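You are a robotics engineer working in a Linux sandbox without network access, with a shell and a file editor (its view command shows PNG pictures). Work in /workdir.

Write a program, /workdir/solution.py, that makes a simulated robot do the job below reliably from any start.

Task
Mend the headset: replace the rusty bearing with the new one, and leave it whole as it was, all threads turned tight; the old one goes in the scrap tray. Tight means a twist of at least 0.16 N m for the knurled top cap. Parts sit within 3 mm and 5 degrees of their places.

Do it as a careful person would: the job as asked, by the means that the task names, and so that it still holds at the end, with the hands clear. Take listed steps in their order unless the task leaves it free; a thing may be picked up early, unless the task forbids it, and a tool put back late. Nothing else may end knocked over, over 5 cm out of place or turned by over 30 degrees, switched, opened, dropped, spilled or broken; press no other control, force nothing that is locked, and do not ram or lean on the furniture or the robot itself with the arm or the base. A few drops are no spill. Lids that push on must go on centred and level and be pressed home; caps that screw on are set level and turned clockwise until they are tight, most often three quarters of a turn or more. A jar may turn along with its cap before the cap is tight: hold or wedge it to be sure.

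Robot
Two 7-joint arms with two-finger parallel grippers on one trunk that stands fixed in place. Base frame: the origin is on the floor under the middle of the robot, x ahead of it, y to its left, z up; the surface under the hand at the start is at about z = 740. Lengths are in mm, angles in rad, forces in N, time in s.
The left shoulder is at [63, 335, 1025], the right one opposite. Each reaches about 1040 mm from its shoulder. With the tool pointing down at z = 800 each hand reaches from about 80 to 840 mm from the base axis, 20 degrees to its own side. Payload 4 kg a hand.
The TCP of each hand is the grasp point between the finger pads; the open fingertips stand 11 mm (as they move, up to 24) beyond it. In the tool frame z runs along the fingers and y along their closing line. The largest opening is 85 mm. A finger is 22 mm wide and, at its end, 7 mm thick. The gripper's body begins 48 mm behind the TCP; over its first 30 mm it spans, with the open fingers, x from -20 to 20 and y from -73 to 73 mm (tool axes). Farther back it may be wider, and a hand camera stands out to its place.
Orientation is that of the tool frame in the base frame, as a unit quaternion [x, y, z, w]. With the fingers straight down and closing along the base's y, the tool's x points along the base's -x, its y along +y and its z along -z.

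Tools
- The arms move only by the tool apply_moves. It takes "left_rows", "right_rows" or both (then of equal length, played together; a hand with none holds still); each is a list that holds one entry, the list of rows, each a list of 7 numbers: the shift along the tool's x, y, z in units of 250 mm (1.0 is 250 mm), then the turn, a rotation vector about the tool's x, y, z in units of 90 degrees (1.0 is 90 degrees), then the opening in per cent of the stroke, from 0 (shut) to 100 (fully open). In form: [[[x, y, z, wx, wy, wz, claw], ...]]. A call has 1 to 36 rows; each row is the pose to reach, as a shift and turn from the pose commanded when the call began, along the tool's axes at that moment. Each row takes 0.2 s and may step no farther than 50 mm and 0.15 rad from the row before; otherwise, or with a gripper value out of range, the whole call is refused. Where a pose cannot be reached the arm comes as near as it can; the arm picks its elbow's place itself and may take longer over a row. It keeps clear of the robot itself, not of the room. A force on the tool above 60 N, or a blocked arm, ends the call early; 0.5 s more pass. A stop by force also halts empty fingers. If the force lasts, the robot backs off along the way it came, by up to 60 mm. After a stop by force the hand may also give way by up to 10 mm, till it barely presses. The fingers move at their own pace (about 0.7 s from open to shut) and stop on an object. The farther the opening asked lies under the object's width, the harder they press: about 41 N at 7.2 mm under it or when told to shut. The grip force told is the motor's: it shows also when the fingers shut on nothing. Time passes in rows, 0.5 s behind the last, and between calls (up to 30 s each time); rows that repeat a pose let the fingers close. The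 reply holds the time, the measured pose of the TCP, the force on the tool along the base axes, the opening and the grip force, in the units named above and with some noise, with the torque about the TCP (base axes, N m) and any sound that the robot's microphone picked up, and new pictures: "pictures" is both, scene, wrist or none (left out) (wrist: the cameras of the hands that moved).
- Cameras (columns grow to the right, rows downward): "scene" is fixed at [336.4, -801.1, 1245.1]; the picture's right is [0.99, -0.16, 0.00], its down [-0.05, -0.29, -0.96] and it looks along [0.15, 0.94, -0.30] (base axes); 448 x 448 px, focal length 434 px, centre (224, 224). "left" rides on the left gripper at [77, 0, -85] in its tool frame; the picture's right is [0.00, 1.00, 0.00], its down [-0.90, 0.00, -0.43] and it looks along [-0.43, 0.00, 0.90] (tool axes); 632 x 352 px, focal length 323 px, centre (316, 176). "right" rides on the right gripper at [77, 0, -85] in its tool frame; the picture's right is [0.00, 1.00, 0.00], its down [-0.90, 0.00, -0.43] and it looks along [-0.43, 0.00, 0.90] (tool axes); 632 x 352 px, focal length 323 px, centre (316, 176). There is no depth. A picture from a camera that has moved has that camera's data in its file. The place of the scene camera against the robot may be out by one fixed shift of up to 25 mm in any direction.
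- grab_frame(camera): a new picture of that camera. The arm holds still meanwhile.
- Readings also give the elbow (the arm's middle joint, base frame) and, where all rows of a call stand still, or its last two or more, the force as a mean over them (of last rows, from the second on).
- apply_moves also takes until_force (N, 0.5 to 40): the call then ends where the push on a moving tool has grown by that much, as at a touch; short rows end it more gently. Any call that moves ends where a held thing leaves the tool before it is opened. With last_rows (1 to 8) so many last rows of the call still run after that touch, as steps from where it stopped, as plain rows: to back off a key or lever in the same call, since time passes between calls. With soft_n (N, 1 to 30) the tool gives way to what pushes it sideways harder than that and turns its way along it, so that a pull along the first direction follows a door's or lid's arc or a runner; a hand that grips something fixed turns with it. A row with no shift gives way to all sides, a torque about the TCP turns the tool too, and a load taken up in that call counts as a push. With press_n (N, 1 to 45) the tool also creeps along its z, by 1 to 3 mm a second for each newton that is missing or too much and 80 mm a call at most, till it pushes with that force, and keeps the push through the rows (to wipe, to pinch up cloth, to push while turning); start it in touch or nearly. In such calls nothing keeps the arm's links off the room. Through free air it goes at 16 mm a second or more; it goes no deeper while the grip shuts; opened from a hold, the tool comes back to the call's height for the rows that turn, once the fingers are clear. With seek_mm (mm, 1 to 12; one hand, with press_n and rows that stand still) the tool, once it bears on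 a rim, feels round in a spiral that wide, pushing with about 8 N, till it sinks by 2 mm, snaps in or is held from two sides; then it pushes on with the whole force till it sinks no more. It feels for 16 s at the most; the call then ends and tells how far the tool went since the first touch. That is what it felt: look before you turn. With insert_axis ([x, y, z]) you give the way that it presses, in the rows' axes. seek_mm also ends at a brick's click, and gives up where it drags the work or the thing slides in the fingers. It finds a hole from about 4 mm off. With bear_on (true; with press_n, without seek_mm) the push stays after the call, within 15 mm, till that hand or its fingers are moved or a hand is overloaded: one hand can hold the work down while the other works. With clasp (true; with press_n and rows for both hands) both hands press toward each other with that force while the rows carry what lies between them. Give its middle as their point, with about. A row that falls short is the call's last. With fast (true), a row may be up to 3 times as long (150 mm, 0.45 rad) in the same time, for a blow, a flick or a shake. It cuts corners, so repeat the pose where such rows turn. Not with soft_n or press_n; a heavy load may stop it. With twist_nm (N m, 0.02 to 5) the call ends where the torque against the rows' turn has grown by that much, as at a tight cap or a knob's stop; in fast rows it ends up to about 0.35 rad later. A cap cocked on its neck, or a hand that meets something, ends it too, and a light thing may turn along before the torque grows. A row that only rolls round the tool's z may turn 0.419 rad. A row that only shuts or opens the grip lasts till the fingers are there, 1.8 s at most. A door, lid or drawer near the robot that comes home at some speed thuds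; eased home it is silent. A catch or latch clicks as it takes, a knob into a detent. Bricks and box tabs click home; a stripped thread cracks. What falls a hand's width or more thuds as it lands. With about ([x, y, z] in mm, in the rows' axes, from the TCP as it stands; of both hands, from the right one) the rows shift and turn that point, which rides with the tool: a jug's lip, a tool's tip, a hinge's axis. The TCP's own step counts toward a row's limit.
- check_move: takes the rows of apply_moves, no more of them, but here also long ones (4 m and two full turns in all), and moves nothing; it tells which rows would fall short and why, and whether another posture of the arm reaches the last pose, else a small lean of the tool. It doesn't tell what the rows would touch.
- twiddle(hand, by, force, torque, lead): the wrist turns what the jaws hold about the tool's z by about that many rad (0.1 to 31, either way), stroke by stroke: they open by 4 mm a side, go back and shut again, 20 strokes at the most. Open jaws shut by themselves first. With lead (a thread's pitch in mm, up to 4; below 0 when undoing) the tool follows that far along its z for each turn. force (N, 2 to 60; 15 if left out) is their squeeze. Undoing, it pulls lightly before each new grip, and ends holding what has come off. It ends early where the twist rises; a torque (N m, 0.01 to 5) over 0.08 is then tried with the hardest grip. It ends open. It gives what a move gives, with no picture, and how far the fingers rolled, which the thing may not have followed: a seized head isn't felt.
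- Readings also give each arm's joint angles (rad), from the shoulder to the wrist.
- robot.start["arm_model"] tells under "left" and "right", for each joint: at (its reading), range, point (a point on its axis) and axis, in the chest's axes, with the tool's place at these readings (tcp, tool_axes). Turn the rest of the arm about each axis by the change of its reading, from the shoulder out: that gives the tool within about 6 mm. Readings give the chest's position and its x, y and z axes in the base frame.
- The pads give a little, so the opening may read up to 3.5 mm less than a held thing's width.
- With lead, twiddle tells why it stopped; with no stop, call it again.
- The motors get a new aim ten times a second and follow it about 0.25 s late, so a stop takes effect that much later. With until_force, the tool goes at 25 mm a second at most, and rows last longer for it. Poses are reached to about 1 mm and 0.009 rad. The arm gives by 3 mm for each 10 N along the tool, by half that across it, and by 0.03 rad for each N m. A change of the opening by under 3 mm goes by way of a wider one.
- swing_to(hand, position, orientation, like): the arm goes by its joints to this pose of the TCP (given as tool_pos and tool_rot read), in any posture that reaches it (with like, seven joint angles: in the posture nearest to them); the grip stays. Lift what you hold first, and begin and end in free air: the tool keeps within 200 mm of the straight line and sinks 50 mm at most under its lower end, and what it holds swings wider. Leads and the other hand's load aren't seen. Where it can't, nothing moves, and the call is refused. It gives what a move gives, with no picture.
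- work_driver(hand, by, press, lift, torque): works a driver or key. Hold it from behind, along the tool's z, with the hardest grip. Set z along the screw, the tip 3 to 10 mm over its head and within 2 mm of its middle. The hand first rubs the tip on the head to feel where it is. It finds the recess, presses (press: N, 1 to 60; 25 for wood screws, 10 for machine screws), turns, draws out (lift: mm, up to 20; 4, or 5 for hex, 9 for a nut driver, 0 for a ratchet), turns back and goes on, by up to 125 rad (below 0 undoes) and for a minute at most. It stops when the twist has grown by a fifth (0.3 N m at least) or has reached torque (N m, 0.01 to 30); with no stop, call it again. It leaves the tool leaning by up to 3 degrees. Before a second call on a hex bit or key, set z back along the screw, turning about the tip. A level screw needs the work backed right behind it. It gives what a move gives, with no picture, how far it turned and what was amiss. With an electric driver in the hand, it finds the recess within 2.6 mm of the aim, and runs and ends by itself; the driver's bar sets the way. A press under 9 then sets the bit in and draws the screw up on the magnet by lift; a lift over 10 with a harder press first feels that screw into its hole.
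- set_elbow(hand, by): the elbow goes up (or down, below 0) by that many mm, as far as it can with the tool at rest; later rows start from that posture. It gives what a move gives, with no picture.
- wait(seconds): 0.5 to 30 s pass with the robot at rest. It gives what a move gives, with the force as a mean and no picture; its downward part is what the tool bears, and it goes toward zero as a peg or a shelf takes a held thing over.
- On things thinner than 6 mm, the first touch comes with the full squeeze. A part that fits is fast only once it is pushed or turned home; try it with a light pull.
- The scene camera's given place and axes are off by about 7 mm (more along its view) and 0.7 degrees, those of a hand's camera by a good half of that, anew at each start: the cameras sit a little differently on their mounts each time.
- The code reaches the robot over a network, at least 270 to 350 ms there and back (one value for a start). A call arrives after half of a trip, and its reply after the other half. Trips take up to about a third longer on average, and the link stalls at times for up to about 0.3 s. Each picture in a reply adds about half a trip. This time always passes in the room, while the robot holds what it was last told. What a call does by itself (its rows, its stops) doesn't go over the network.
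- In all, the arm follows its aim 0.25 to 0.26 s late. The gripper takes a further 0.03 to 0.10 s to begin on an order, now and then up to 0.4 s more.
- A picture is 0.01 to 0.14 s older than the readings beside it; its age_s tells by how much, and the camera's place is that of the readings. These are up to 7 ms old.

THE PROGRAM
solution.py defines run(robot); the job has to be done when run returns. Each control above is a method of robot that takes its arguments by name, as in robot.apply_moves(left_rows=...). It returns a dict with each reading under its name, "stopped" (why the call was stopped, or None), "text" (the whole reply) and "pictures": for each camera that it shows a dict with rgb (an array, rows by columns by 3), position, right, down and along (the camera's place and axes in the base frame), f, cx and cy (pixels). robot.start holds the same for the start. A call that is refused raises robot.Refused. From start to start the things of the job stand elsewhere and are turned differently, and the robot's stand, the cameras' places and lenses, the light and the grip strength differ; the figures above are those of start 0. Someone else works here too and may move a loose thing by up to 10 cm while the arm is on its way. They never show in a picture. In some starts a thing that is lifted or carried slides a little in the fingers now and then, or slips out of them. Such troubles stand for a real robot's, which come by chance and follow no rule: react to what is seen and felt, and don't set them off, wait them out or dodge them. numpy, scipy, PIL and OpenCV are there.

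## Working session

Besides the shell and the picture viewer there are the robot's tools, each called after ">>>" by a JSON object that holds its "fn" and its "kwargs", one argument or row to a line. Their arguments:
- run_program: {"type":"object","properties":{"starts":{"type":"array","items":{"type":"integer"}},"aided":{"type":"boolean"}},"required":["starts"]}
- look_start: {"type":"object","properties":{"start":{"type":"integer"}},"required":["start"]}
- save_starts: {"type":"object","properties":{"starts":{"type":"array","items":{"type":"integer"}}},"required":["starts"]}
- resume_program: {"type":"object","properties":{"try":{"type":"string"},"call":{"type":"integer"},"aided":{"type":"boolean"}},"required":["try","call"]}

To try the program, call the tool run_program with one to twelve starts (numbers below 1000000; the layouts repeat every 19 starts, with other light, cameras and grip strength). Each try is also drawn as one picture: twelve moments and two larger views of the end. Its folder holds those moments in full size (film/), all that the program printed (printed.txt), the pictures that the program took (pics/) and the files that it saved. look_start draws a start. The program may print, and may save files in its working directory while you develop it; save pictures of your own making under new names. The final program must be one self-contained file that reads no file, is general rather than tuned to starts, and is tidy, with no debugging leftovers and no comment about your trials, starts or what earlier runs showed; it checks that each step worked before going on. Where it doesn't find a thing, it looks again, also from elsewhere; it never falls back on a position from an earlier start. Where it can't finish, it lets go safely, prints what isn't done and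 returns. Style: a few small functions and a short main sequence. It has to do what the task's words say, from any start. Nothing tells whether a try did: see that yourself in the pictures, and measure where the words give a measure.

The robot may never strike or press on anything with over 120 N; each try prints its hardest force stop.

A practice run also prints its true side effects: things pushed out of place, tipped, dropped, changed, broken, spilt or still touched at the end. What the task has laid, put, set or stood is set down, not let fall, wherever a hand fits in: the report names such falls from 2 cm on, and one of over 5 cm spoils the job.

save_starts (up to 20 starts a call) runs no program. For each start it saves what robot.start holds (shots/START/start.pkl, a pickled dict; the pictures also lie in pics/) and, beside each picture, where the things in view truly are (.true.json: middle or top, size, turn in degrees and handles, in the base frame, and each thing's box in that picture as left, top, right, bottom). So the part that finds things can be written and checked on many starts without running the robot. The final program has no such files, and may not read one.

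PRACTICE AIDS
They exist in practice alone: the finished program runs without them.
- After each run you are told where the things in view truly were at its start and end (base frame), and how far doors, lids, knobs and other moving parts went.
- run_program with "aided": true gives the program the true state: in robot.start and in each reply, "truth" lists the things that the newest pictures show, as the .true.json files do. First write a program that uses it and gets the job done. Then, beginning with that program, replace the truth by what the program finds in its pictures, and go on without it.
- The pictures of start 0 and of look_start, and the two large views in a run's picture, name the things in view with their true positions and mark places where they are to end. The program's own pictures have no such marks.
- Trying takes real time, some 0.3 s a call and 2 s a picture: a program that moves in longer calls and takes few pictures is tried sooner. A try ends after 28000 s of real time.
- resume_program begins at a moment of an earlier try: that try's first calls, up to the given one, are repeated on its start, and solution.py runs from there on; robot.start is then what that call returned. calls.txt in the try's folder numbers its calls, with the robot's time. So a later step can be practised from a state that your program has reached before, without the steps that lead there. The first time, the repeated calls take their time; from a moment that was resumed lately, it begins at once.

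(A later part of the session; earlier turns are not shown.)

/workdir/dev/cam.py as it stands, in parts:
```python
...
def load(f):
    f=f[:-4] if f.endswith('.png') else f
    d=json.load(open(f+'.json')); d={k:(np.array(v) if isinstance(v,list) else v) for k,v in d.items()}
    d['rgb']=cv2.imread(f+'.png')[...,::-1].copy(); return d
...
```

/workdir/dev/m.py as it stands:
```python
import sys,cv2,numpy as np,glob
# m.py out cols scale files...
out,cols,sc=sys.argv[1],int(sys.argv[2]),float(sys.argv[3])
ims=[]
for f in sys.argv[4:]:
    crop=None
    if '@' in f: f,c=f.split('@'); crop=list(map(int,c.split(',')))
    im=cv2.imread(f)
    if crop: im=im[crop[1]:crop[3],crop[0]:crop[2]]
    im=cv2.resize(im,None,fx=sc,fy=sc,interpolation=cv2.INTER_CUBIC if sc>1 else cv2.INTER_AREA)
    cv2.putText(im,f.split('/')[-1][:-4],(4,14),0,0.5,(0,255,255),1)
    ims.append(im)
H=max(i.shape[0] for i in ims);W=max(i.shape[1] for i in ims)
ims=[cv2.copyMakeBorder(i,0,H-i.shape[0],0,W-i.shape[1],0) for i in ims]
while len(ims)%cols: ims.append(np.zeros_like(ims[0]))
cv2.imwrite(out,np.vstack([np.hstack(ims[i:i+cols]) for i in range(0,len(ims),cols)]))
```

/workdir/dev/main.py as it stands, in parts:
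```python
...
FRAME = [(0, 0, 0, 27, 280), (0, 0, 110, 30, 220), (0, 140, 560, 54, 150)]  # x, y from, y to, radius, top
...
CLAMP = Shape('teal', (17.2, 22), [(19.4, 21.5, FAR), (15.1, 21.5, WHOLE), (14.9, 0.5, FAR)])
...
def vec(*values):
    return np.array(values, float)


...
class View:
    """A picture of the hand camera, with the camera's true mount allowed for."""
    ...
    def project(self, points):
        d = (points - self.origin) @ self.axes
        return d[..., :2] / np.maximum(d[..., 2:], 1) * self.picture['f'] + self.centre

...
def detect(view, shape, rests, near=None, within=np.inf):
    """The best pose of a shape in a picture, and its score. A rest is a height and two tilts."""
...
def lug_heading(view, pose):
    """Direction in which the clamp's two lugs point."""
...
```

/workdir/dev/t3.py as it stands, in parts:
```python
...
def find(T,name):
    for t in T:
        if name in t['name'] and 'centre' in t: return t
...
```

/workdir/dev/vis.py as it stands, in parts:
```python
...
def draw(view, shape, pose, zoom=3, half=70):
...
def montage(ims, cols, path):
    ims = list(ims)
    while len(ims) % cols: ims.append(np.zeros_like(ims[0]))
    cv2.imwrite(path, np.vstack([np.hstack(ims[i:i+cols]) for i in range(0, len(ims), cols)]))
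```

>>> {"fn": "run_program", "kwargs": {
  "starts": [1,7],
  "aided": true
}}

```text
start 1: the program ran to its end; ended at 1020 s after 384 calls; force stops 0; side effects: none; picture: runs/015_start1/film.png
truly, at the start (base frame, mm): new bearing middle [366.0, -270.0, 765.0], turned -90.0 degrees; black dust cover middle [551.0, -139.0, 982.0], turned -90.0 degrees; gold steerer spacer middle [551.0, -139.0, 993.0], turned -90.0 degrees; orange steerer spacer middle [551.0, -139.0, 1003.0], turned -90.0 degrees; teal collar clamp middle [551.0, -133.0, 1019.0], turned -90.0 degrees; knurled top cap middle [551.0, -139.0, 1031.0], turned -90.0 degrees; rusty bearing middle [551.0, -139.0, 972.0], turned -90.0 degrees; scrap tray top [381.0, 200.0, 756.0], turned 90.0 degrees; purple scooter frame middle [551.0, 163.0, 890.0], turned -90.0 degrees; scrap tray middle [381.0, 200.0, 764.0], turned -90.0 degrees; headset kit board middle [466.0, 30.0, 800.0], turned -90.0 degrees
truly, at the end (base frame, mm): new bearing middle [551.0, -139.0, 972.0], turned -88.0 degrees; black dust cover middle [551.0, -140.0, 982.0], turned -90.0 degrees; gold steerer spacer middle [552.0, -139.0, 993.0], turned -90.0 degrees; orange steerer spacer middle [551.0, -139.0, 1003.0], turned -90.0 degrees; teal collar clamp middle [551.0, -133.0, 1019.0], turned -90.0 degrees; knurled top cap middle [551.0, -139.0, 1031.0], turned -90.0 degrees; rusty bearing middle [383.0, 196.0, 759.0], turned -89.0 degrees; scrap tray top [381.0, 200.0, 756.0], turned 90.0 degrees; purple scooter frame middle [551.0, 163.0, 890.0], turned -90.0 degrees; headset kit board middle [466.0, 30.0, 800.0], turned -90.0 degrees
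t 1020.3 retries: put_on(top cap)@694 put_on(top cap)@726 put_on(top cap)@756 put_on(top cap)@787 put_on(top cap)@819

start 7: the program ran to its end; ended at 940 s after 320 calls; force stops 0; side effects: none; picture: runs/015_start7/film.png
truly, at the start (base frame, mm): new bearing middle [466.0, -220.0, 765.0], turned -90.0 degrees; black dust cover middle [651.0, -90.0, 982.0], turned -90.0 degrees; gold steerer spacer middle [651.0, -90.0, 993.0], turned -90.0 degrees; orange steerer spacer middle [651.0, -90.0, 1003.0], turned -90.0 degrees; teal collar clamp middle [651.0, -83.0, 1019.0], turned -90.0 degrees; knurled top cap middle [651.0, -90.0, 1031.0], turned -90.0 degrees; rusty bearing middle [651.0, -90.0, 972.0], turned -90.0 degrees; scrap tray top [481.0, 250.0, 756.0], turned 90.0 degrees
truly, at the end (base frame, mm): new bearing middle [651.0, -89.0, 972.0], turned -90.0 degrees; black dust cover middle [651.0, -89.0, 982.0], turned -90.0 degrees; gold steerer spacer middle [651.0, -90.0, 993.0], turned -90.0 degrees; orange steerer spacer middle [651.0, -89.0, 1003.0], turned -89.0 degrees; teal collar clamp middle [651.0, -84.0, 1019.0], turned -87.0 degrees; knurled top cap middle [651.0, -90.0, 1031.0], turned 92.0 degrees; rusty bearing middle [486.0, 250.0, 759.0], turned -90.0 degrees; scrap tray top [481.0, 250.0, 756.0], turned 90.0 degrees; purple scooter frame middle [651.0, 213.0, 890.0], turned -90.0 degrees; headset kit board middle [566.0, 80.0, 800.0], turned -90.0 degrees; headset leaflet middle [956.0, -23.0, 873.0], turned -88.0 degrees
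t 939.9 retries: put_on(top cap)@723
```

```bash
cd /workdir; sed -n '/> put_on(top cap)/,$p' runs/015_start7/trace.txt | cut -c1-250 | head -130
```

```text
 > put_on(top cap)
  #239 t706.7 apply  [650.8, -89.4, 320.7] [0.1, 0.2, 0.3] F [0.1, 0.2, -0.8] Tz 0.01 op 36.2 g 35.5   PIC47
  > check_hold(top cap)
   > sight_held(top cap)
   < sight_held = (([-0.6, -1.2, 19.8],[-1.6, -1.3, 21.4],[-1.7, -1.3, 21.5]),-0.19,0.50,0.54)
  < check_hold = True
  #240 t710.4 apply {'until_force': 4} [651.0, -89.5, 301.7] [-0.1, 0.3, 0.3] F [-1.4, 0.0, -0.8] Tz -0.01 op 36.2 g 34.9 stopped in row 8 (right hand): the force on the tool changed by as much as was asked; the commanded pose now l  
  > lift_off(top cap)
   #241 t712.1 apply {'until_force': 20} [650.9, -88.7, 320.2] [0.1, -0.1, -0.2] F [0.3, 0.3, -0.1] Tz 0.02 op 36.2 g 35.4   
  < lift_off = True
  > park(top cap)
   > set_down(top cap,[546.3, -221.0, 0.0, 0.0, 0.0],14)
    #242 t716.6 apply  [547.5, -221.0, 53.0] [-0.2, 0.1, 0.3] F [0.5, 0.5, -0.5] Tz -0.02 op 36.2 g 34.7   PIC48
    > check_hold(top cap)
     > sight_held(top cap)
     < sight_held = (([-0.4, -1.4, 19.8],[-1.3, -1.4, 21.0],[-2.0, -1.4, 21.6]),-0.94,0.61,0.65)
    < check_hold = True
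    #243 t720.4 apply {'until_force': 3} [546.3, -220.1, 33.2] [-0.2, 0.1, 0.3] F [-0.2, 0.0, 0.9] Tz 0.04 op 36.2 g 35.4 stopped in row 11 (right hand): the force on the tool changed by as much as was asked; the commanded pose now   
    #244 t721.9 apply  [546.3, -220.2, 33.1] [0.3, 0.3, 0.3] F [0.3, -0.5, -0.4] Tz 0.0 op 47.9 g 0.0   
    #245 t723.3 apply  [545.8, -219.8, 82.8] [-0.1, -0.1, 0.3] F [-0.5, -0.1, 0.0] Tz -0.01 op 47.9 g 0.1   PIC49
    < detect(view,light,((14,0,0)),[546.7, -221.6, 14.0, 0.0, 0.0],8) = ([546.9, -221.4, 14.0, 0.0, 0.0],0.73)
   < set_down = True
  < park = True
 < put_on = False
 > pick_up(top cap)
  > locate(top cap)
   #246 t725.6 apply  [546.7, -219.2, 88.5] [-0.1, -0.1, 0.3] F [0.1, 0.2, -0.2] Tz 0.04 op 50.5 g 0.0   PIC50
   < detect(view,light,([14.0, 0.0, 0.0]),[546.9, -221.4, 14.0, 0.0, 0.0],40) = ([546.9, -221.3, 14.0, 0.0, 0.0],0.73)
  #247 t727.1 apply  [546.4, -219.2, 53.6] [-0.1, 0.0, 0.3] F [-0.1, -0.1, -0.7] Tz -0.02 op 50.5 g 0.0   
  #248 t729.0 apply {'until_force': 8} [547.3, -219.9, 34.4] [-0.1, -0.1, 0.3] F [1.5, 0.2, 0.5] Tz 0.0 op 50.5 g 0.0   
  #249 t730.1 apply  [547.1, -219.9, 34.0] [-0.1, -0.1, -0.1] F [0.3, -0.1, 0.1] Tz -0.02 op 50.5 g 0.1   
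  > close_on(top cap,[546.9, -221.3, 14.0, 0.0, 0.0])
   #250 t731.8 apply  [547.3, -220.1, 34.3] [-0.2, -0.1, -0.1] F [0.6, -0.8, 0.2] Tz -0.01 op 36.0 g 34.2   PIC51
  < close_on = True
  > sight_held(top cap)
  < sight_held = (([0.4, -1.0, 20.5],[-0.3, -1.0, 21.5],[-1.1, -1.0, 22.1]),-0.94,0.64,0.67)
 < pick_up = True
 > put_on(top cap)
  #251 t736.9 apply  [650.7, -90.3, 322.8] [0.2, -0.1, 0.5] F [0.1, -0.7, -0.2] Tz -0.01 op 36.0 g 42.9   PIC52
  > check_hold(top cap)
   > sight_held(top cap)
   < sight_held = (([0.4, -0.9, 20.5],[-0.6, -0.9, 21.9],[-1.4, -0.8, 22.6]),-1.12,0.50,0.55)
  < check_hold = True
  #252 t740.0 apply {'until_force': 4} [651.0, -89.7, 302.4] [0.1, 0.0, 0.5] F [-0.8, 0.5, 0.1] Tz -0.02 op 36.0 g 42.1   
  #253 t741.5 apply {'until_force': 4} [651.0, -89.7, 302.4] [0.1, 0.0, 0.2] F [-0.7, 0.5, -0.3] Tz -0.04 op 36.0 g 42.7 stopped in row 3 (right hand): the force on the tool changed by as much as was asked; the commanded pose now l  
  > clear_steerer(top cap)
   #254 t743.0 apply  [652.5, -90.0, 302.5] [0.1, 0.0, 0.2] F [-0.4, 0.4, -0.6] Tz -0.01 op 50.1 g 0.1   
   #255 t744.0 apply  [650.6, -90.2, 319.7] [0.1, -0.1, 0.2] F [-0.3, 0.7, 0.0] Tz 0.05 op 50.1 g 0.2   
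  > feel_top(0.00)
   #256 t745.6 apply  [651.8, -89.0, 319.5] [0.0, 0.0, -0.2] F [0.3, -0.6, 0.5] Tz 0.0 op 33.0 g 0.0   
   #257 t747.5 apply  [650.7, -88.9, 317.4] [-0.0, -0.1, 0.3] F [-1.1, -0.3, 3.7] Tz 0.02 op 33.0 g 0.9   
   #258 t748.6 apply  [650.7, -88.9, 317.4] [-0.1, -0.1, 0.3] F [-0.7, -0.1, 3.6] Tz -0.02 op 33.0 g 0.2   
   #259 t749.6 apply  [650.7, -88.9, 317.4] [-0.1, -0.1, 0.3] F [-1.7, -0.4, 3.9] Tz -0.02 op 33.0 g 0.7   
   #260 t750.7 apply  [650.7, -88.9, 317.4] [-0.1, -0.1, 0.3] F [-1.1, 0.1, 3.0] Tz -0.05 op 33.0 g 0.1   
   #261 t752.1 apply {'until_force': 5} [651.1, -88.8, 317.5] [-0.2, -0.3, 0.2] F [-0.3, -0.9, 1.8] Tz -0.02 op 33.0 g 0.9 stopped in row 3 (right hand): the force on the tool changed by as much as was asked; the commanded pose now l  
  < feel_top = 294.53
 < put_on = True
> tighten()
 > feel_top(0)
  #262 t754.1 apply  [652.1, -88.9, 320.1] [0.1, 0.5, 0.2] F [-0.2, -0.4, 0.1] Tz -0.01 op 33.0 g 0.0   
  #263 t756.0 apply  [652.0, -89.0, 317.7] [-0.0, 0.3, 0.2] F [1.7, 0.7, 2.6] Tz 0.03 op 33.0 g 0.0   
  #264 t757.1 apply  [651.7, -89.3, 317.6] [0.0, -0.1, -0.2] F [0.7, 0.8, 1.8] Tz 0.03 op 33.0 g 0.4   
  #265 t758.2 apply  [651.6, -89.2, 317.5] [0.0, -0.3, -0.2] F [1.1, -0.6, 4.3] Tz 0.05 op 33.0 g 0.8   
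  #266 t759.4 apply  [651.0, -88.8, 317.2] [-0.1, 0.1, 0.2] F [1.3, 0.3, 5.1] Tz 0.04 op 33.0 g 0.3   
  #267 t760.8 apply {'until_force': 5} [651.1, -89.1, 317.6] [0.1, -0.2, 0.2] F [-0.6, -0.7, 3.0] Tz -0.04 op 33.0 g 0.4 stopped in row 3 (right hand): the force on the tool changed by as much as was asked; the commanded pose now l  
 < feel_top = 294.63
 #268 t762.3 apply  [651.1, -88.0, 318.7] [-0.1, 0.3, 0.2] F [0.2, 0.4, -0.1] Tz 0.0 op 50.2 g 0.0   
 #269 t763.4 apply  [651.7, -89.1, 307.2] [0.1, -0.1, 0.2] F [-0.6, -0.2, 0.0] Tz 0.0 op 50.2 g 0.0   
 #270 t764.5 apply  [651.8, -88.5, 306.5] [0.1, -0.1, 0.2] F [0.2, -0.3, 0.7] Tz 0.03 op 50.2 g 0.0   
 #271 t765.5 apply  [651.9, -88.6, 305.4] [0.1, -0.1, 0.2] F [0.2, -0.7, 1.2] Tz 0.0 op 49.7 g 0.1   
 #272 t766.6 apply  [650.9, -89.1, 307.2] [0.1, -0.2, 0.2] F [0.1, 0.6, -0.4] Tz -0.02 op 50.3 g 0.1   
 #273 t803.5 twidd {'hand': 'right', 'by': 9.4, 'lead': 1.0, 'force': 20, 'torque': 0.25} [650.9, -89.6, 306.1] [-0.4, -0.5, -178.3] F [0.3, -0.5, 0.3] Tz 0.01 op 52.4 g 0.1  ['fingers rolled: 9.407', 'strokes: 4'] 
 > clear_steerer(top cap)
  #274 t805.0 apply  [650.4, -88.7, 306.2] [-0.4, -0.5, -178.3] F [-0.6, 0.0, 0.2] Tz -0.01 op 49.8 g 0.0   
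  #275 t806.2 apply  [650.6, -90.0, 319.7] [0.2, 0.7, -178.3] F [-0.6, -0.3, -0.2] Tz 0.02 op 49.8 g 0.2   
 > feel_top(0)
  #276 t811.3 apply  [651.7, -89.5, 320.7] [0.3, 0.0, -21.9] F [0.1, -0.3, -0.4] Tz 0.0 op 32.8 g 0.0   
  #277 t812.7 apply  [651.8, -89.3, 318.9] [0.2, 0.1, 0.2] F [-0.8, -0.1, -0.6] Tz 0.0 op 32.8 g 0.1   
  #278 t813.8 apply  [651.8, -88.9, 316.3] [0.2, 0.1, 0.0] F [0.1, -0.1, -0.6] Tz 0.02 op 32.8 g 0.1   
  #279 t814.9 apply  [651.7, -88.9, 316.5] [0.2, 0.1, 0.0] F [0.7, -0.4, -1.2] Tz 0.03 op 32.8 g 0.2   
  #280 t816.4 apply {'until_force': 5} [651.4, -88.9, 316.0] [-0.2, -0.5, 0.1] F [0.6, -0.6, 0.8] Tz -0.02 op 32.8 g 0.2 stopped in row 3 (right hand): the force on the tool changed by as much as was asked; the commanded pose now l  
 < feel_top = 293.03
 #281 t817.8 apply  [651.2, -88.7, 317.1] [0.2, -0.2, 0.1] F [0.4, -0.6, 0.2] Tz -0.01 op 49.7 g 0.0   
 #282 t818.9 apply  [651.0, -90.1, 306.1] [-0.0, 0.2, 0.5] F [-0.8, 0.3, 0.4] Tz 0.02 op 49.7 g 0.1   
 #283 t820.0 apply  [651.9, -89.1, 304.7] [-0.0, 0.2, 0.6] F [0.3, 0.6, -0.3] Tz 0.03 op 49.7 g 0.0   
 #284 t821.0 apply  [651.2, -88.1, 304.5] [-0.0, 0.2, 0.1] F [0.1, -0.3, 0.0] Tz 0.03 op 49.7 g 0.2   
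 #285 t822.1 apply  [651.8, -89.3, 304.9] [0.0, 0.2, 0.0] F [-0.1, 0.2, -0.6] Tz -0.03 op 49.7 g 0.0   
 #286 t859.1 twidd {'hand': 'right', 'by': 9.4, 'lead': 1.0, 'force': 20, 'torque': 0.25} [650.2, -89.3, 303.2] [0.2, -0.9, -178.4] F [0.2, 0.8, -0.2] Tz 0.02 op 53.8 g 0.0  ['fingers rolled: 9.407', 'strokes: 4'] 
 > clear_steerer(top cap)
  #287 t860.6 apply  [650.4, -89.0, 303.5] [0.0, 0.2, -178.3] F [0.3, 0.3, 0.0] Tz 0.0 op 50.1 g 0.1   
  #288 t861.8 apply  [651.0, -89.9, 320.0] [0.0, 0.2, -178.3] F [-0.5, -0.9, 0.0] Tz 0.01 op 50.1 g 0.0   
 > feel_top(0)
  #289 t866.9 apply  [650.6, -89.1, 320.3] [0.1, -0.1, -22.0] F [-0.3, 0.2, 0.6] Tz 0.01 op 33.7 g 0.1   
  #290 t869.2 apply  [651.6, -88.4, 320.7] [0.1, -0.1, 0.2] F [0.1, 1.0, 0.3] Tz -0.04 op 33.7 g 0.1   
  #291 t870.3 apply  [651.5, -89.7, 317.3] [0.1, -0.1, 0.1] F [0.1, -0.5, -1.1] Tz 0.04 op 33.7 g 0.1   
  #292 t871.4 apply  [651.3, -89.4, 317.0] [0.1, -0.1, 0.1] F [0.6, 0.5, 0.1] Tz 0.01 op 33.7 g 0.0   
  #293 t872.9 apply {'until_force': 5} [651.7, -88.9, 314.5] [0.1, -0.5, 0.1] F [-0.4, 0.0, 1.1] Tz -0.01 op 33.7 g 0.0 stopped in row 3 (right hand): the force on the tool changed by as much as was asked; the commanded pose now l  
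 < feel_top = 291.53
 #294 t874.3 apply  [651.7, -88.3, 316.0] [-0.1, 0.0, 0.1] F [-0.4, 0.4, -0.7] Tz 0.01 op 50.3 g 0.0   
 #295 t875.4 apply  [650.7, -89.5, 304.7] [-0.1, 0.0, 0.1] F [0.1, 0.5, 0.4] Tz -0.03 op 50.3 g 0.1   
 #296 t876.5 apply  [650.8, -89.6, 304.0] [-0.1, 0.0, 0.1] F [-0.2, 0.8, 0.0] Tz 0.02 op 50.3 g 0.1   
 #297 t877.6 apply  [651.4, -89.0, 302.4] [-0.2, 0.1, 0.1] F [0.8, 0.3, -0.1] Tz -0.01 op 50.3 g 0.0   
 #298 t878.6 apply  [651.6, -89.0, 303.9] [-0.1, 0.0, 0.1] F [0.3, 0.1, -0.6] Tz -0.04 op 50.3 g 0.0   
 #299 t909.9 twidd {'hand': 'right', 'by': 9.4, 'lead': 1.0, 'force': 20, 'torque': 0.25} [650.9, -89.8, 303.2] [0.0, 0.1, -118.3] F [0.1, 0.3, 1.1] Tz 0.02 op 53.0 g 0.0 the twist at the wrist rose to the torque asked for ['fingers rolled: 6.091', '
 > clear_steerer(top cap)
  #300 t911.4 apply  [650.9, -89.8, 303.3] [0.0, 0.1, -118.3] F [0.4, -0.2, 0.3] Tz 0.0 op 49.8 g 0.1   
  #301 t912.5 apply  [651.4, -89.9, 318.9] [-0.1, 0.0, -118.3] F [1.0, 0.4, -1.5] Tz 0.0 op 49.8 g 0.0   
 > feel_top(0)
  #302 t916.7 apply  [650.9, -88.3, 319.6] [-0.2, -0.1, 0.5] F [-0.6, 0.3, 0.1] Tz 0.03 op 33.1 g 0.1   
  #303 t917.8 apply  [651.4, -89.6, 317.3] [-0.1, -0.1, 0.5] F [0.1, -0.3, 0.8] Tz 0.01 op 33.1 g 0.0   
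  #304 t918.9 apply  [651.5, -88.8, 317.2] [-0.1, -0.1, 0.5] F [-0.1, 0.0, 0.3] Tz 0.0 op 33.1 g 0.2   
  #305 t920.5 apply {'until_force': 5} [651.2, -88.8, 313.6] [-0.1, -0.2, 0.5] F [0.3, 0.6, 0.6] Tz -0.02 op 33.1 g 0.1 stopped in row 3 (right hand): the force on the tool changed by as much as was asked; the commanded pose now l  
 < feel_top = 290.63
 #306 t921.9 apply  [651.0, -89.1, 314.8] [0.1, 0.0, 0.1] F [-0.1, 1.3, -0.1] Tz -0.01 op 50.3 g 0.1   
 #307 t923.1 apply  [651.1, -88.5, 303.2] [0.1, 0.0, 0.1] F [0.0, -0.1, 1.2] Tz -0.01 op 50.3 g 0.1   
 #308 t924.2 apply  [651.1, -88.5, 302.9] [0.1, 0.0, 0.1] F [0.2, -0.5, 0.3] Tz 0.02 op 50.3 g 0.0   
 #309 t925.3 apply  [651.1, -88.5, 303.0] [0.1, 0.0, 0.1] F [0.5, 0.6, -0.3] Tz -0.01 op 50.3 g 0.0   
 #310 t926.4 apply  [651.1, -88.5, 303.0] [0.1, 0.0, 0.1] F [0.4, 0.5, -0.1] Tz -0.04 op 50.3 g 0.1   
 #311 t928.2 apply  [651.3, -89.5, 303.1] [0.0, 0.0, 0.0] F [-2.4, -1.5, 2.1] Tz -0.04 op 36.1 g 43.1   
 #312 t929.4 apply {'twist_nm': 0.2} [651.8, -89.5, 303.1] [-0.2, 0.0, -1.9] F [0.9, -1.4, 1.4] Tz -0.25 op 35.6 g 42.6 stopped in row 2 (right hand): the torque grew by the amount asked; the commanded pose is now the measured one  
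 #313 t930.9 apply  [651.8, -89.6, 303.0] [0.2, 0.2, -1.5] F [-0.6, -0.6, -0.1] Tz 0.0 op 50.1 g 0.0   
 #314 t932.0 apply  [651.5, -88.9, 303.3] [-0.2, 0.0, -0.0] F [-0.1, -0.2, 0.5] Tz -0.01 op 50.1 g 0.1   
 #315 t933.1 apply  [651.5, -88.9, 303.1] [-0.2, 0.0, -0.0] F [-0.6, 0.5, 0.1] Tz -0.01 op 50.1 g 0.0   
 #316 t934.5 apply  [651.1, -89.5, 302.2] [-0.0, -0.3, 0.5] F [2.7, -1.6, -0.4] Tz 0.01 op 35.9 g 42.8   
 #317 t935.9 apply {'twist_nm': 0.3} [651.1, -89.5, 302.3] [0.1, -0.1, -7.2] F [-0.3, -1.0, -0.1] Tz -0.21 op 35.6 g 42.7 stopped in row 3 (right hand): the torque grew by the amount asked; the commanded pose is now the measured one  
 #318 t937.4 apply  [651.1, -89.5, 302.3] [0.1, -0.1, -6.7] F [-0.2, -0.8, 0.2] Tz -0.01 op 50.0 g 0.0   
 > clear_steerer(top cap)
  #319 t938.8 apply  [650.9, -89.2, 302.3] [-0.2, -0.3, -7.1] F [-0.3, -0.1, 1.0] Tz 0.01 op 50.0 g 0.1   
  #320 t939.9 apply  [650.9, -89.6, 318.5] [-0.2, -0.2, -7.1] F [0.0, -0.6, -0.6] Tz 0.01 op 50.0 g 0.0   
```

```bash
cd /workdir && sed -n '/> tighten/,$p' runs/015_start1/trace.txt | grep -E "twidd|twist|feel_top =" | cut -c1-330; sed -n '/> put_on(top cap)/,$p' runs/015_start1/trace.txt | grep -E "until_force': 4|sight_held =" | cut -c1-160| head -24; for s in 1 7; do grep -E "mount|feel_top =" runs/015_start$s/trace.txt | tr -d '\n' | sed 's/ *< feel_top =//g'; echo; grep -A9 "> put_on" runs/015_start$s/trace.txt | grep -v "top cap" | grep -E "put_on|sight_held =|until" | cut -c1-150 | head -24; done; python3 - <<'E'
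import pickle
for s in (1,7):
    M,L=pickle.load(open(f'/workdir/runs/015_start{s}/log.pkl','rb'))
    print([(t['name'][:5],t['centre'],t['yaw']) for t in L[-1]['truth'] if 'cap' in t['name']])
E
```

```text
 < feel_top = 294.13
 #342 t894.5 twidd {'hand': 'right', 'by': 9.4, 'lead': 1.0, 'force': 20, 'torque': 0.25} [550.9, -139.6, 306.4] [0.5, 0.9, -178.7] F [-0.3, -0.3, -0.8] Tz -0.02 op 53.0 g 0.3  ['fingers rolled: 9.407', 'strokes: 4'] 
 < feel_top = 292.73
 #354 t947.6 twidd {'hand': 'right', 'by': 9.4, 'lead': 1.0, 'force': 20, 'torque': 0.25} [551.5, -139.7, 304.2] [-0.7, 0.9, -178.3] F [0.5, 0.1, 0.4] Tz 0.0 op 52.4 g 0.0  ['fingers rolled: 9.407', 'strokes: 4'] 
 < feel_top = 291.13
 #368 t997.6 twidd {'hand': 'right', 'by': 9.4, 'lead': 1.0, 'force': 20, 'torque': 0.25} [551.6, -138.7, 303.2] [-0.3, -0.6, -119.9] F [-0.7, -0.1, 0.0] Tz 0.03 op 53.1 g 0.1 the twist at the wrist rose to the torque asked for ['fingers rolled: 6.091', 'strokes: 4'] 
 < feel_top = 290.33
 #377 t1011.3 apply {'twist_nm': 0.2} [551.0, -139.3, 303.5] [0.1, 0.0, -0.7] F [0.4, 0.4, 0.1] Tz -0.26 op 35.7 g 42.4 stopped in row 2 (right hand): the torque grew by the amount asked; the commanded pose is now the measured one  
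 #381 t1016.5 apply {'twist_nm': 0.3} [551.0, -139.3, 303.0] [-0.2, -0.1, -5.5] F [0.4, -0.5, -0.3] Tz -0.15 op 35.8 g 42.7 stopped in row 3 (right hand): the torque grew by the amount asked; the commanded pose is now the measured one  
   < sight_held = (([0.2, 0.6, 20.5],[-0.1, 0.6, 21.0],[-0.7, 0.6, 21.5]),-0.94,0.57,0.58)
  #251 t681.9 apply {'until_force': 4} [550.5, -139.5, 302.6] [-0.0, 0.0, 0.1] F [-0.8, 0.7, 0.1] Tz 0.02 op 36.0 g 35.4 stopped in row 8 (right hand): the forc
     < sight_held = (([-0.4, 0.6, 20.5],[-0.2, 0.6, 20.2],[-1.0, 0.6, 20.9]),-1.31,0.63,0.64)
  < sight_held = (([1.2, 0.8, 19.6],[1.0, 0.8, 19.9],[0.2, 0.8, 20.6]),-1.31,0.63,0.64)
   < sight_held = (([1.4, 1.1, 19.6],[1.2, 1.1, 19.9],[1.0, 1.1, 20.0]),-0.19,0.55,0.56)
  #266 t713.5 apply {'until_force': 4} [551.8, -139.4, 301.9] [-0.0, 0.2, 0.2] F [-1.1, 0.8, 0.4] Tz 0.03 op 35.9 g 34.3 stopped in row 9 (right hand): the forc
     < sight_held = (([1.0, 0.8, 19.6],[1.1, 0.7, 19.4],[0.1, 0.8, 20.3]),-1.69,0.62,0.63)
  < sight_held = (([0.5, 0.7, 20.1],[0.2, 0.7, 20.4],[-0.6, 0.7, 21.1]),-1.50,0.65,0.65)
   < sight_held = (([0.2, 0.8, 20.1],[-0.3, 0.7, 20.7],[-0.7, 0.7, 21.1]),-0.75,0.56,0.57)
  #279 t743.1 apply {'until_force': 4} [550.3, -139.3, 302.2] [-0.1, 0.1, 0.3] F [1.9, -0.3, -0.1] Tz 0.01 op 36.1 g 34.7 stopped in row 8 (right hand): the for
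     < sight_held = (([-0.1, 0.6, 20.1],[0.1, 0.6, 19.9],[-0.7, 0.6, 20.7]),-1.31,0.62,0.62)
  < sight_held = (([-0.2, 0.4, 20.5],[-0.2, 0.4, 20.5],[-0.8, 0.3, 21.1]),-1.12,0.67,0.67)
   < sight_held = (([-0.2, 0.6, 20.5],[-0.5, 0.6, 20.9],[-1.1, 0.6, 21.5]),-0.75,0.57,0.57)
  #294 t774.9 apply {'until_force': 4} [550.1, -139.5, 302.2] [-0.2, 0.0, 0.3] F [-0.7, -0.6, 0.2] Tz 0.01 op 36.1 g 34.6 stopped in row 8 (right hand): the for
     < sight_held = (([-0.7, 1.1, 20.5],[-0.4, 1.1, 20.1],[-1.3, 1.1, 20.9]),-1.69,0.61,0.62)
  < sight_held = (([-1.4, 0.9, 20.1],[-1.5, 0.9, 20.2],[-2.1, 0.9, 20.7]),-1.12,0.66,0.66)
   < sight_held = (([-1.0, 0.6, 20.1],[-1.6, 0.6, 21.0],[-3.0, 0.5, 22.2]),-1.69,0.54,0.55)
  #309 t806.7 apply {'until_force': 4} [549.1, -139.5, 301.7] [0.3, -0.1, 0.1] F [0.0, -0.8, -0.5] Tz 0.01 op 35.7 g 34.0 stopped in row 9 (right hand): the for
     < sight_held = (([-1.7, 0.6, 20.1],[-1.4, 0.5, 19.8],[-2.2, 0.5, 20.4]),-1.69,0.63,0.64)
  < sight_held = (([-0.6, 1.1, 20.4],[-0.5, 1.1, 20.3],[-1.5, 1.1, 21.2]),-1.69,0.65,0.66)
   < sight_held = (([-0.5, 0.9, 20.4],[-0.9, 0.9, 20.9],[-1.7, 0.8, 21.6]),-1.12,0.55,0.56)
  #324 t837.8 apply {'until_force': 4} [550.1, -139.1, 303.6] [-0.0, 0.1, 0.1] F [-0.4, -0.4, -1.1] Tz 0.01 op 35.9 g 34.6   
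  #325 t839.0 apply {'until_force': 4} [549.9, -139.2, 302.3] [-0.0, 0.1, 0.1] F [-1.1, -0.4, -0.7] Tz 0.01 op 35.4 g 35.0 stopped in row 2 (right hand): the fo
 mount [-0.5, 1.1, -6.1, -0.1, -0.0, -0.2] floor 751.9850063468444 axis [545.6, -140.1] yaw 1.08 lugs None mount [-0.5, 1.1, -6.1, -0.1, -0.0, -0.2] floor 751.9850063468444 axis [550.7, -138.7] yaw 0.20 lugs 90.04 290.63 277.93 255.03 244.93 236.03 228.53 224.13 224.03 228.73 236.03 245.93 255.03 277.63 294.33 294.13 292.73 291.13 290.33 #377 t1011.3 apply {'twist_nm': 0.2} [551.0, -139.3, 303.5] [0.1, 0.0, -0.7] F [0.4, 0.4, 0.1] Tz -0.26 op 35.7 g 42.4 stopped in row 2 (right hand): the torque grew by the amount asked; the commanded pose is now the measured one   #381 t1016.5 apply {'twist_nm': 0.3} [551.0, -139.3, 303.0] [-0.2, -0.1, -5.5] F [0.4, -0.5, -0.3] Tz -0.15 op 35.8 g 42.7 stopped in row 3 (right hand): the torque grew by the amount asked; the commanded pose is now the measured one  
 > put_on(new bearing)
   < sight_held = (([0.2, 0.9, 17.3],[0.4, 0.9, 17.1],[-0.9, 0.9, 18.3]),-2.06,0.63,0.63)
  #144 t452.1 apply {'until_force': 4} [550.6, -139.2, 286.2] [-0.1, -0.1, 0.2] F [0.9, -0.5, 0.1] Tz -0.02 op 40.0 g 36.7   
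  #145 t455.8 apply {'until_force': 9} [550.5, -139.5, 241.5] [-0.0, -0.1, 0.2] F [0.2, 0.0, 0.3] Tz -0.03 op 40.0 g 37.8 stopped in row 14 (right han
 > put_on(compression ring)
   < sight_held = (([-0.4, 0.6, 23.3],[-0.0, 0.6, 22.8],[-2.1, 0.5, 25.6]),-4.31,0.70,0.73)
  #162 t492.9 apply {'until_force': 4} [550.5, -139.6, 291.6] [0.2, -0.1, 0.2] F [1.1, 2.3, 0.2] Tz -0.03 op 34.9 g 42.3   
  #163 t496.1 apply {'until_force': 9} [550.7, -139.6, 247.0] [-0.0, -0.1, 0.1] F [-1.5, 0.3, 6.3] Tz 0.0 op 34.9 g 41.7   
 > put_on(dust cover)
   < sight_held = (([0.4, 0.6, 16.7],[1.6, 0.6, 15.1],[0.8, 0.6, 15.9]),-2.06,0.72,0.76)
  #181 t534.0 apply {'until_force': 4} [550.3, -138.7, 286.9] [-0.1, -0.1, 0.1] F [0.8, -1.2, 0.6] Tz -0.05 op 44.3 g 37.7   
  #182 t537.2 apply {'until_force': 9} [550.6, -139.3, 241.6] [-0.0, -0.1, 0.1] F [1.0, -1.7, 5.1] Tz 0.02 op 44.3 g 37.7   
 > put_on(gold spacer)
   < sight_held = (([-0.1, 0.5, 23.2],[0.4, 0.5, 22.5],[-1.4, 0.5, 24.8]),-3.00,0.61,0.63)
  #199 t573.2 apply {'until_force': 4} [550.5, -138.9, 291.8] [-0.1, -0.2, -0.0] F [0.2, -1.3, -0.4] Tz 0.02 op 34.8 g 35.4   
  #200 t575.8 apply {'until_force': 9} [550.6, -139.2, 258.6] [-0.1, -0.5, -0.0] F [2.5, -1.5, 4.4] Tz 0.05 op 34.8 g 34.9   
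 > put_on(orange spacer)
   < sight_held = (([0.6, 0.8, 23.3],[0.2, 0.7, 23.8],[-1.2, 0.7, 25.6]),-3.19,0.66,0.70)
  #218 t611.7 apply {'until_force': 4} [551.9, -139.1, 292.2] [-0.3, 0.1, 0.2] F [-2.1, -1.9, 0.0] Tz 0.0 op 34.8 g 34.1   
  #219 t613.9 apply {'until_force': 9} [551.6, -139.0, 268.8] [-0.1, 0.0, 0.2] F [0.4, -0.9, 3.9] Tz 0.03 op 34.8 g 34.2   
 > put_on(clamp)
   < sight_held = (([0.7, -0.6, 22.9],[-1.0, -0.2, 25.1],[-2.3, -0.2, 26.2]),-1.50,0.52,0.56)
  #235 t649.5 apply {'until_force': 4} [551.0, -140.1, 292.0] [0.3, 0.3, -88.4] F [0.4, -0.6, 0.0] Tz 0.0 op 37.7 g 37.1   
  #236 t651.3 apply {'until_force': 9} [551.1, -139.8, 278.5] [-0.1, -0.1, -88.9] F [-1.1, 0.3, 4.5] Tz 0.01 op 37.7 g 37.6   
 mount [-3.2, -0.6, -1.1, 0.3, 0.2, 0.5] floor 751.7850063468445 axis [654.6, -87.4] yaw 1.00 lugs None mount [-3.2, -0.6, -1.1, 0.3, 0.2, 0.5] floor 751.7850063468445 axis [651.3, -90.3] yaw 0.21 lugs 90.75 290.93 278.03 255.53 245.33 235.93 228.53 224.43 224.23 228.53 236.23 245.83 255.13 277.83 294.53 294.63 293.03 291.53 290.63 #312 t929.4 apply {'twist_nm': 0.2} [651.8, -89.5, 303.1] [-0.2, 0.0, -1.9] F [0.9, -1.4, 1.4] Tz -0.25 op 35.6 g 42.6 stopped in row 2 (right hand): the torque grew by the amount asked; the commanded pose is now the measured one   #317 t935.9 apply {'twist_nm': 0.3} [651.1, -89.5, 302.3] [0.1, -0.1, -7.2] F [-0.3, -1.0, -0.1] Tz -0.21 op 35.6 g 42.7 stopped in row 3 (right hand): the torque grew by the amount asked; the commanded pose is now the measured one  
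 > put_on(new bearing)
   < sight_held = (([-0.1, -0.9, 17.5],[-0.2, -0.9, 17.6],[-0.2, -0.9, 17.6]),-0.00,0.61,0.61)
  #145 t484.9 apply {'until_force': 4} [652.0, -89.6, 285.8] [-0.1, 0.1, 0.1] F [-0.1, -0.6, -0.4] Tz 0.01 op 40.1 g 37.2   
  #146 t488.7 apply {'until_force': 9} [651.6, -89.3, 241.4] [-0.1, 0.1, 0.1] F [0.0, -0.5, -0.9] Tz 0.02 op 40.1 g 37.0 stopped in row 14 (right hand
 > put_on(compression ring)
   < sight_held = (([-1.3, -0.8, 23.4],[-1.1, -0.8, 23.1],[-2.3, -0.7, 24.5]),-3.00,0.70,0.71)
  #161 t524.8 apply {'until_force': 4} [650.9, -89.4, 291.8] [-0.2, 0.1, 0.2] F [-0.8, 0.7, -0.3] Tz -0.02 op 35.0 g 38.0   
  #162 t528.1 apply {'until_force': 9} [650.7, -89.3, 247.0] [-0.0, -0.1, 0.1] F [1.0, -2.0, 2.7] Tz 0.0 op 35.0 g 37.2   
 > put_on(dust cover)
   < sight_held = (([0.7, -0.9, 16.4],[1.6, -1.0, 15.2],[0.5, -0.9, 16.4]),-2.06,0.73,0.76)
  #177 t564.3 apply {'until_force': 4} [652.7, -89.5, 286.4] [-0.0, 0.1, 0.2] F [-0.2, -0.5, 1.5] Tz -0.02 op 44.4 g 37.1   
  #178 t567.5 apply {'until_force': 9} [652.5, -89.6, 241.3] [0.1, 0.0, 0.2] F [-0.5, -0.2, 3.2] Tz 0.0 op 44.4 g 37.3   
 > put_on(gold spacer)
   < sight_held = (([-0.5, -0.8, 23.7],[-0.4, -0.8, 23.6],[-1.6, -0.9, 25.1]),-2.06,0.59,0.60)
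  #193 t602.7 apply {'until_force': 4} [651.2, -89.6, 292.5] [0.2, -0.2, 0.2] F [0.5, -0.2, -0.8] Tz 0.02 op 35.1 g 35.5   
  #194 t605.4 apply {'until_force': 9} [650.8, -89.9, 259.1] [-0.0, -0.2, 0.2] F [2.6, 1.3, 3.4] Tz 0.0 op 35.1 g 35.2   
 > put_on(orange spacer)
   < sight_held = (([-0.4, -1.0, 23.5],[-0.4, -1.0, 23.5],[-1.4, -1.0, 24.8]),-2.06,0.64,0.68)
  #211 t641.9 apply {'until_force': 4} [651.3, -89.4, 291.0] [-0.1, 0.0, 0.2] F [0.5, -0.9, 0.2] Tz 0.01 op 34.9 g 33.8   
  #212 t644.2 apply {'until_force': 9} [650.8, -89.2, 268.5] [-0.1, -0.1, 0.2] F [1.5, -2.9, 2.0] Tz 0.0 op 34.9 g 34.7   
 > put_on(clamp)
   < sight_held = (([0.4, 0.1, 22.9],[-1.3, -0.0, 25.6],[-1.9, 0.0, 26.1]),-1.31,0.52,0.55)
  #224 t677.0 apply {'until_force': 4} [651.3, -91.2, 291.7] [0.0, -0.1, -87.9] F [-0.2, -0.9, -1.0] Tz -0.04 op 37.7 g 37.9   
  #225 t678.7 apply {'until_force': 9} [651.1, -90.9, 278.6] [0.1, -0.1, -87.9] F [0.1, -1.7, 3.6] Tz 0.0 op 37.7 g 37.6   
[('knurl', [552.0, -138.0, 1053.0], -94.0)]
[('knurl', [651.0, -90.0, 1055.0], 88.0)]
```

```bash
cd /workdir && cat > dev/t10.py <<'E'
import sys,pickle,time,json,glob; sys.path.insert(0,'dev')
from main import *
from t3 import find
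np.set_printoptions(precision=1,suppress=True,linewidth=190)
T=json.load(open(glob.glob(f'shots/7/pics/*scene.true.json')[0])); T=T if isinstance(T,list) else T['things']
for t in T:
    if any(k in t['name'] for k in('frame','board','fork','tray')): print(t)
for s in (1,7):
    M,L=pickle.load(open(f'runs/015_start{s}/log.pkl','rb'))
    for i,e in enumerate(L):
        if e['ctx'] and 'clamp' in e['ctx'][-1]+e['ctx'][0]+' '.join(e['ctx']):
            t=find(e['truth'],'clamp')
            if not t: continue
            v=View(e['pic'],M['floor'],M['mount']); c=t['centre']
            p,sc=detect(v,CLAMP,[(c[2]-11-752,0,0)],vec(c[0],c[1]-6),10)
            if p is not None: print(s,i,e['ctx'][-1][:14],c,t['yaw']+180,round(lug_heading(v,p),1),round(sc,2))
    if s==7:
        ims=[]
        for i in (0,11,12):
            e=L[i]; v=View(e['pic'],M['floor'],M['mount']); im=cv2.resize(e['pic']['rgb'][...,::-1],None,fx=1.5,fy=1.5)
            for x0,y0,y1,r,top in FRAME:
                P=np.array([(x0+r*np.cos(a),(y0 if np.sin(a)<0 else y1)+r*np.sin(a),top) for a in np.linspace(0,2*np.pi,40)])+[*M['axis'],0]
                cv2.polylines(im,[(v.project(P)*1.5).astype(np.int32)],True,(0,255,0),1)
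            ims.append(im)
        sp=pickle.load(open('shots/7/start.pkl','rb'))['pictures']['scene']
        v=View(sp,752,np.zeros(6)); im=cv2.resize(sp['rgb'][...,::-1],(528*2,528*2))[528//2:528//2+528,:948].copy(); k=528*2/448
        for x0,y0,y1,r,top in FRAME:
            P=np.array([(x0+r*np.cos(a),(y0 if np.sin(a)<0 else y1)+r*np.sin(a),top) for a in np.linspace(0,2*np.pi,40)])+[*M['axis'],0]
            cv2.polylines(im,[(v.project(P)*k-[0,264]).astype(np.int32)],True,(0,255,0),1)
        ims.append(im)
        cv2.imwrite('view/a.png',np.vstack([np.hstack(ims[:2]),np.hstack(ims[2:])]))
E
python3 dev/t10.py
```

```text
{'name': 'scrap tray', 'top': [481.0, 250.0, 756.0], 'size': [110.0, 80.0], 'yaw': 90.0}
1 13 close_on(clamp [551.0, -133.0, 1019.0] 90.0 90.0 0.46
1 14 set_down(clamp [401.0, -349.0, 763.0] 89.0 88.9 0.63
1 41 locate(clamp) [401.0, -349.0, 763.0] 89.0 88.9 0.64
1 42 close_on(clamp [400.0, -349.0, 763.0] 89.0 89.0 0.46
1 43 put_on(clamp) [550.0, -132.0, 1061.0] 91.0 92.2 0.52
7 14 close_on(clamp [652.0, -84.0, 1019.0] 90.0 90.6 0.42
7 15 set_down(clamp [504.0, -300.0, 763.0] 89.0 88.4 0.64
7 42 locate(clamp) [504.0, -300.0, 763.0] 89.0 88.9 0.64
7 43 close_on(clamp [506.0, -299.0, 763.0] 91.0 90.7 0.45
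7 44 put_on(clamp) [651.0, -83.0, 1060.0] 93.0 95.2 0.52
```

View /workdir/view/a.png

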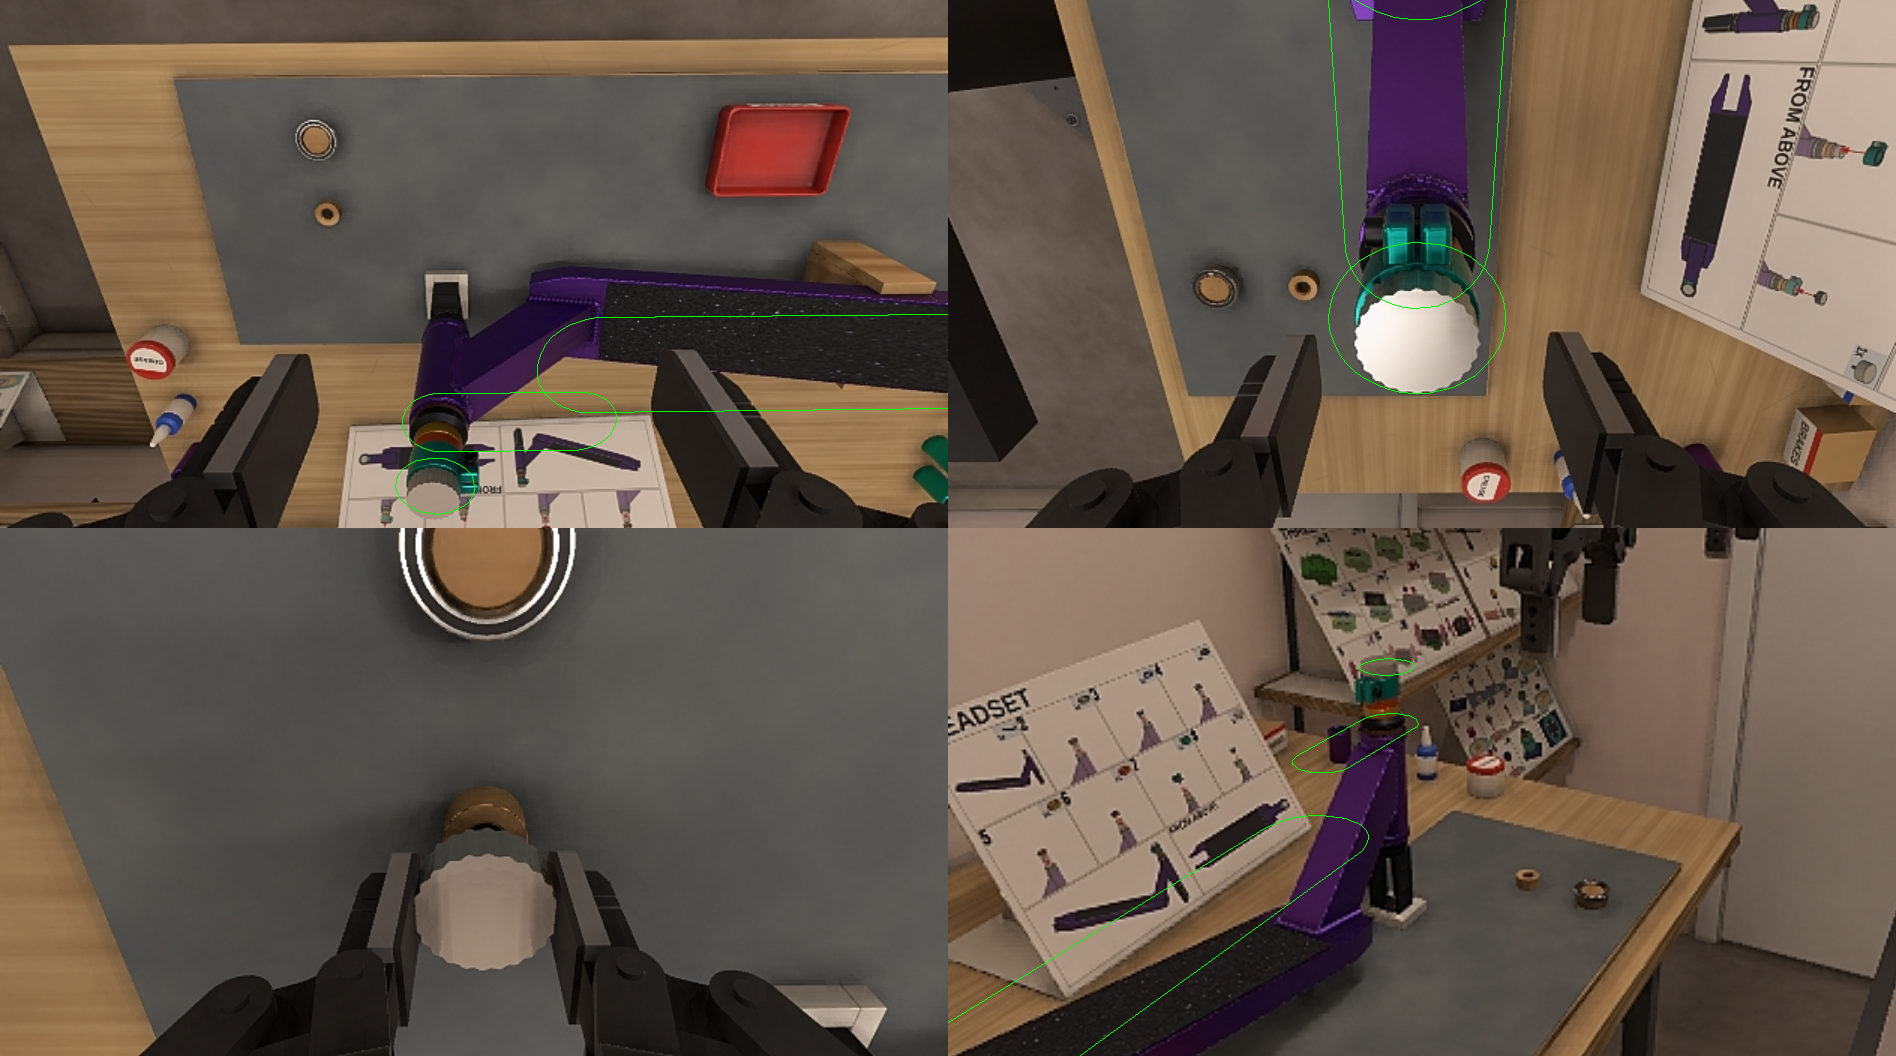

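```bash
cd /workdir && ls runs/010_start5/pics/*.png runs/011_*/pics/*.png | wc -l; grep -n -i -E "tilt|flip" runs/010_start5/printed.txt | cut -c1-200 | head -8; python3 dev/m.py view/a.png 4 0.5 $(ls runs/010_start5/pics/*right.png | tail -8) $(ls runs/011_start0/pics/*right.png | tail -4)
```

```text
264
```

View /workdir/view/a.png

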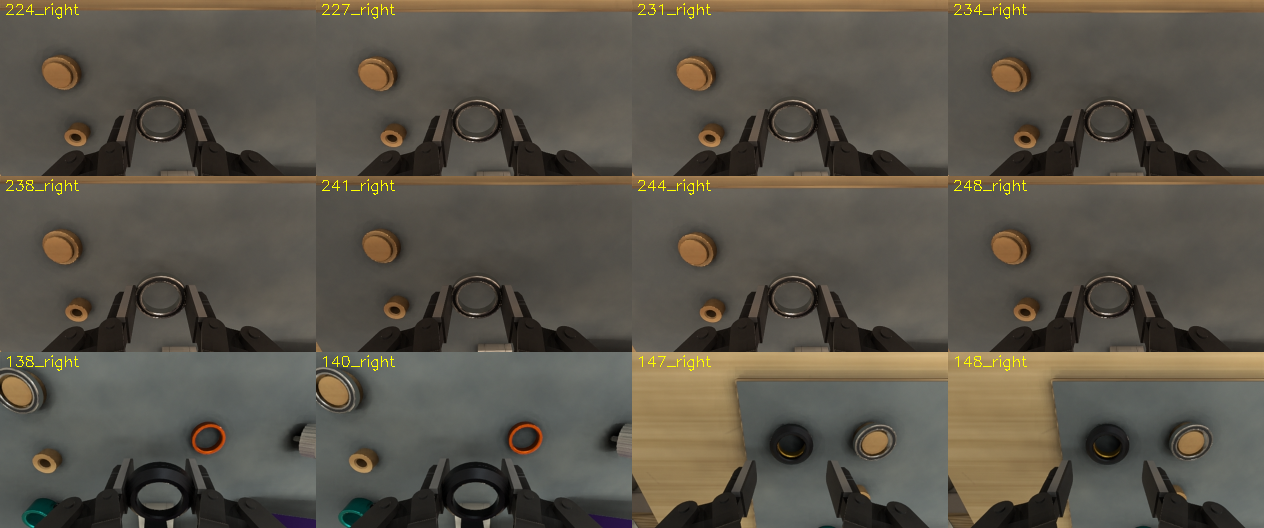

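```bash
cd /workdir && cat > dev/t11.py <<'E'
import sys,pickle; sys.path.insert(0,'dev')
from main import *
import vis
ims=[]
for s,idx in ((1,(41,42,43)),(7,(42,43,44))):
    M,L=pickle.load(open(f'runs/015_start{s}/log.pkl','rb'))
    for i in idx:
        e=L[i]; v=View(e['pic'],M['floor'],M['mount']); c=[t for t in e['truth'] if 'clamp' in t['name']][0]['centre']
        p,sc=detect(v,CLAMP,[(c[2]-11-752,0,0)],vec(c[0],c[1]-6),10)
        ims.append(vis.draw(v,CLAMP.edges,p,3,75))
vis.montage(ims,3,'view/a.png')
E
python3 dev/t11.py
```

```text
(no output)
```

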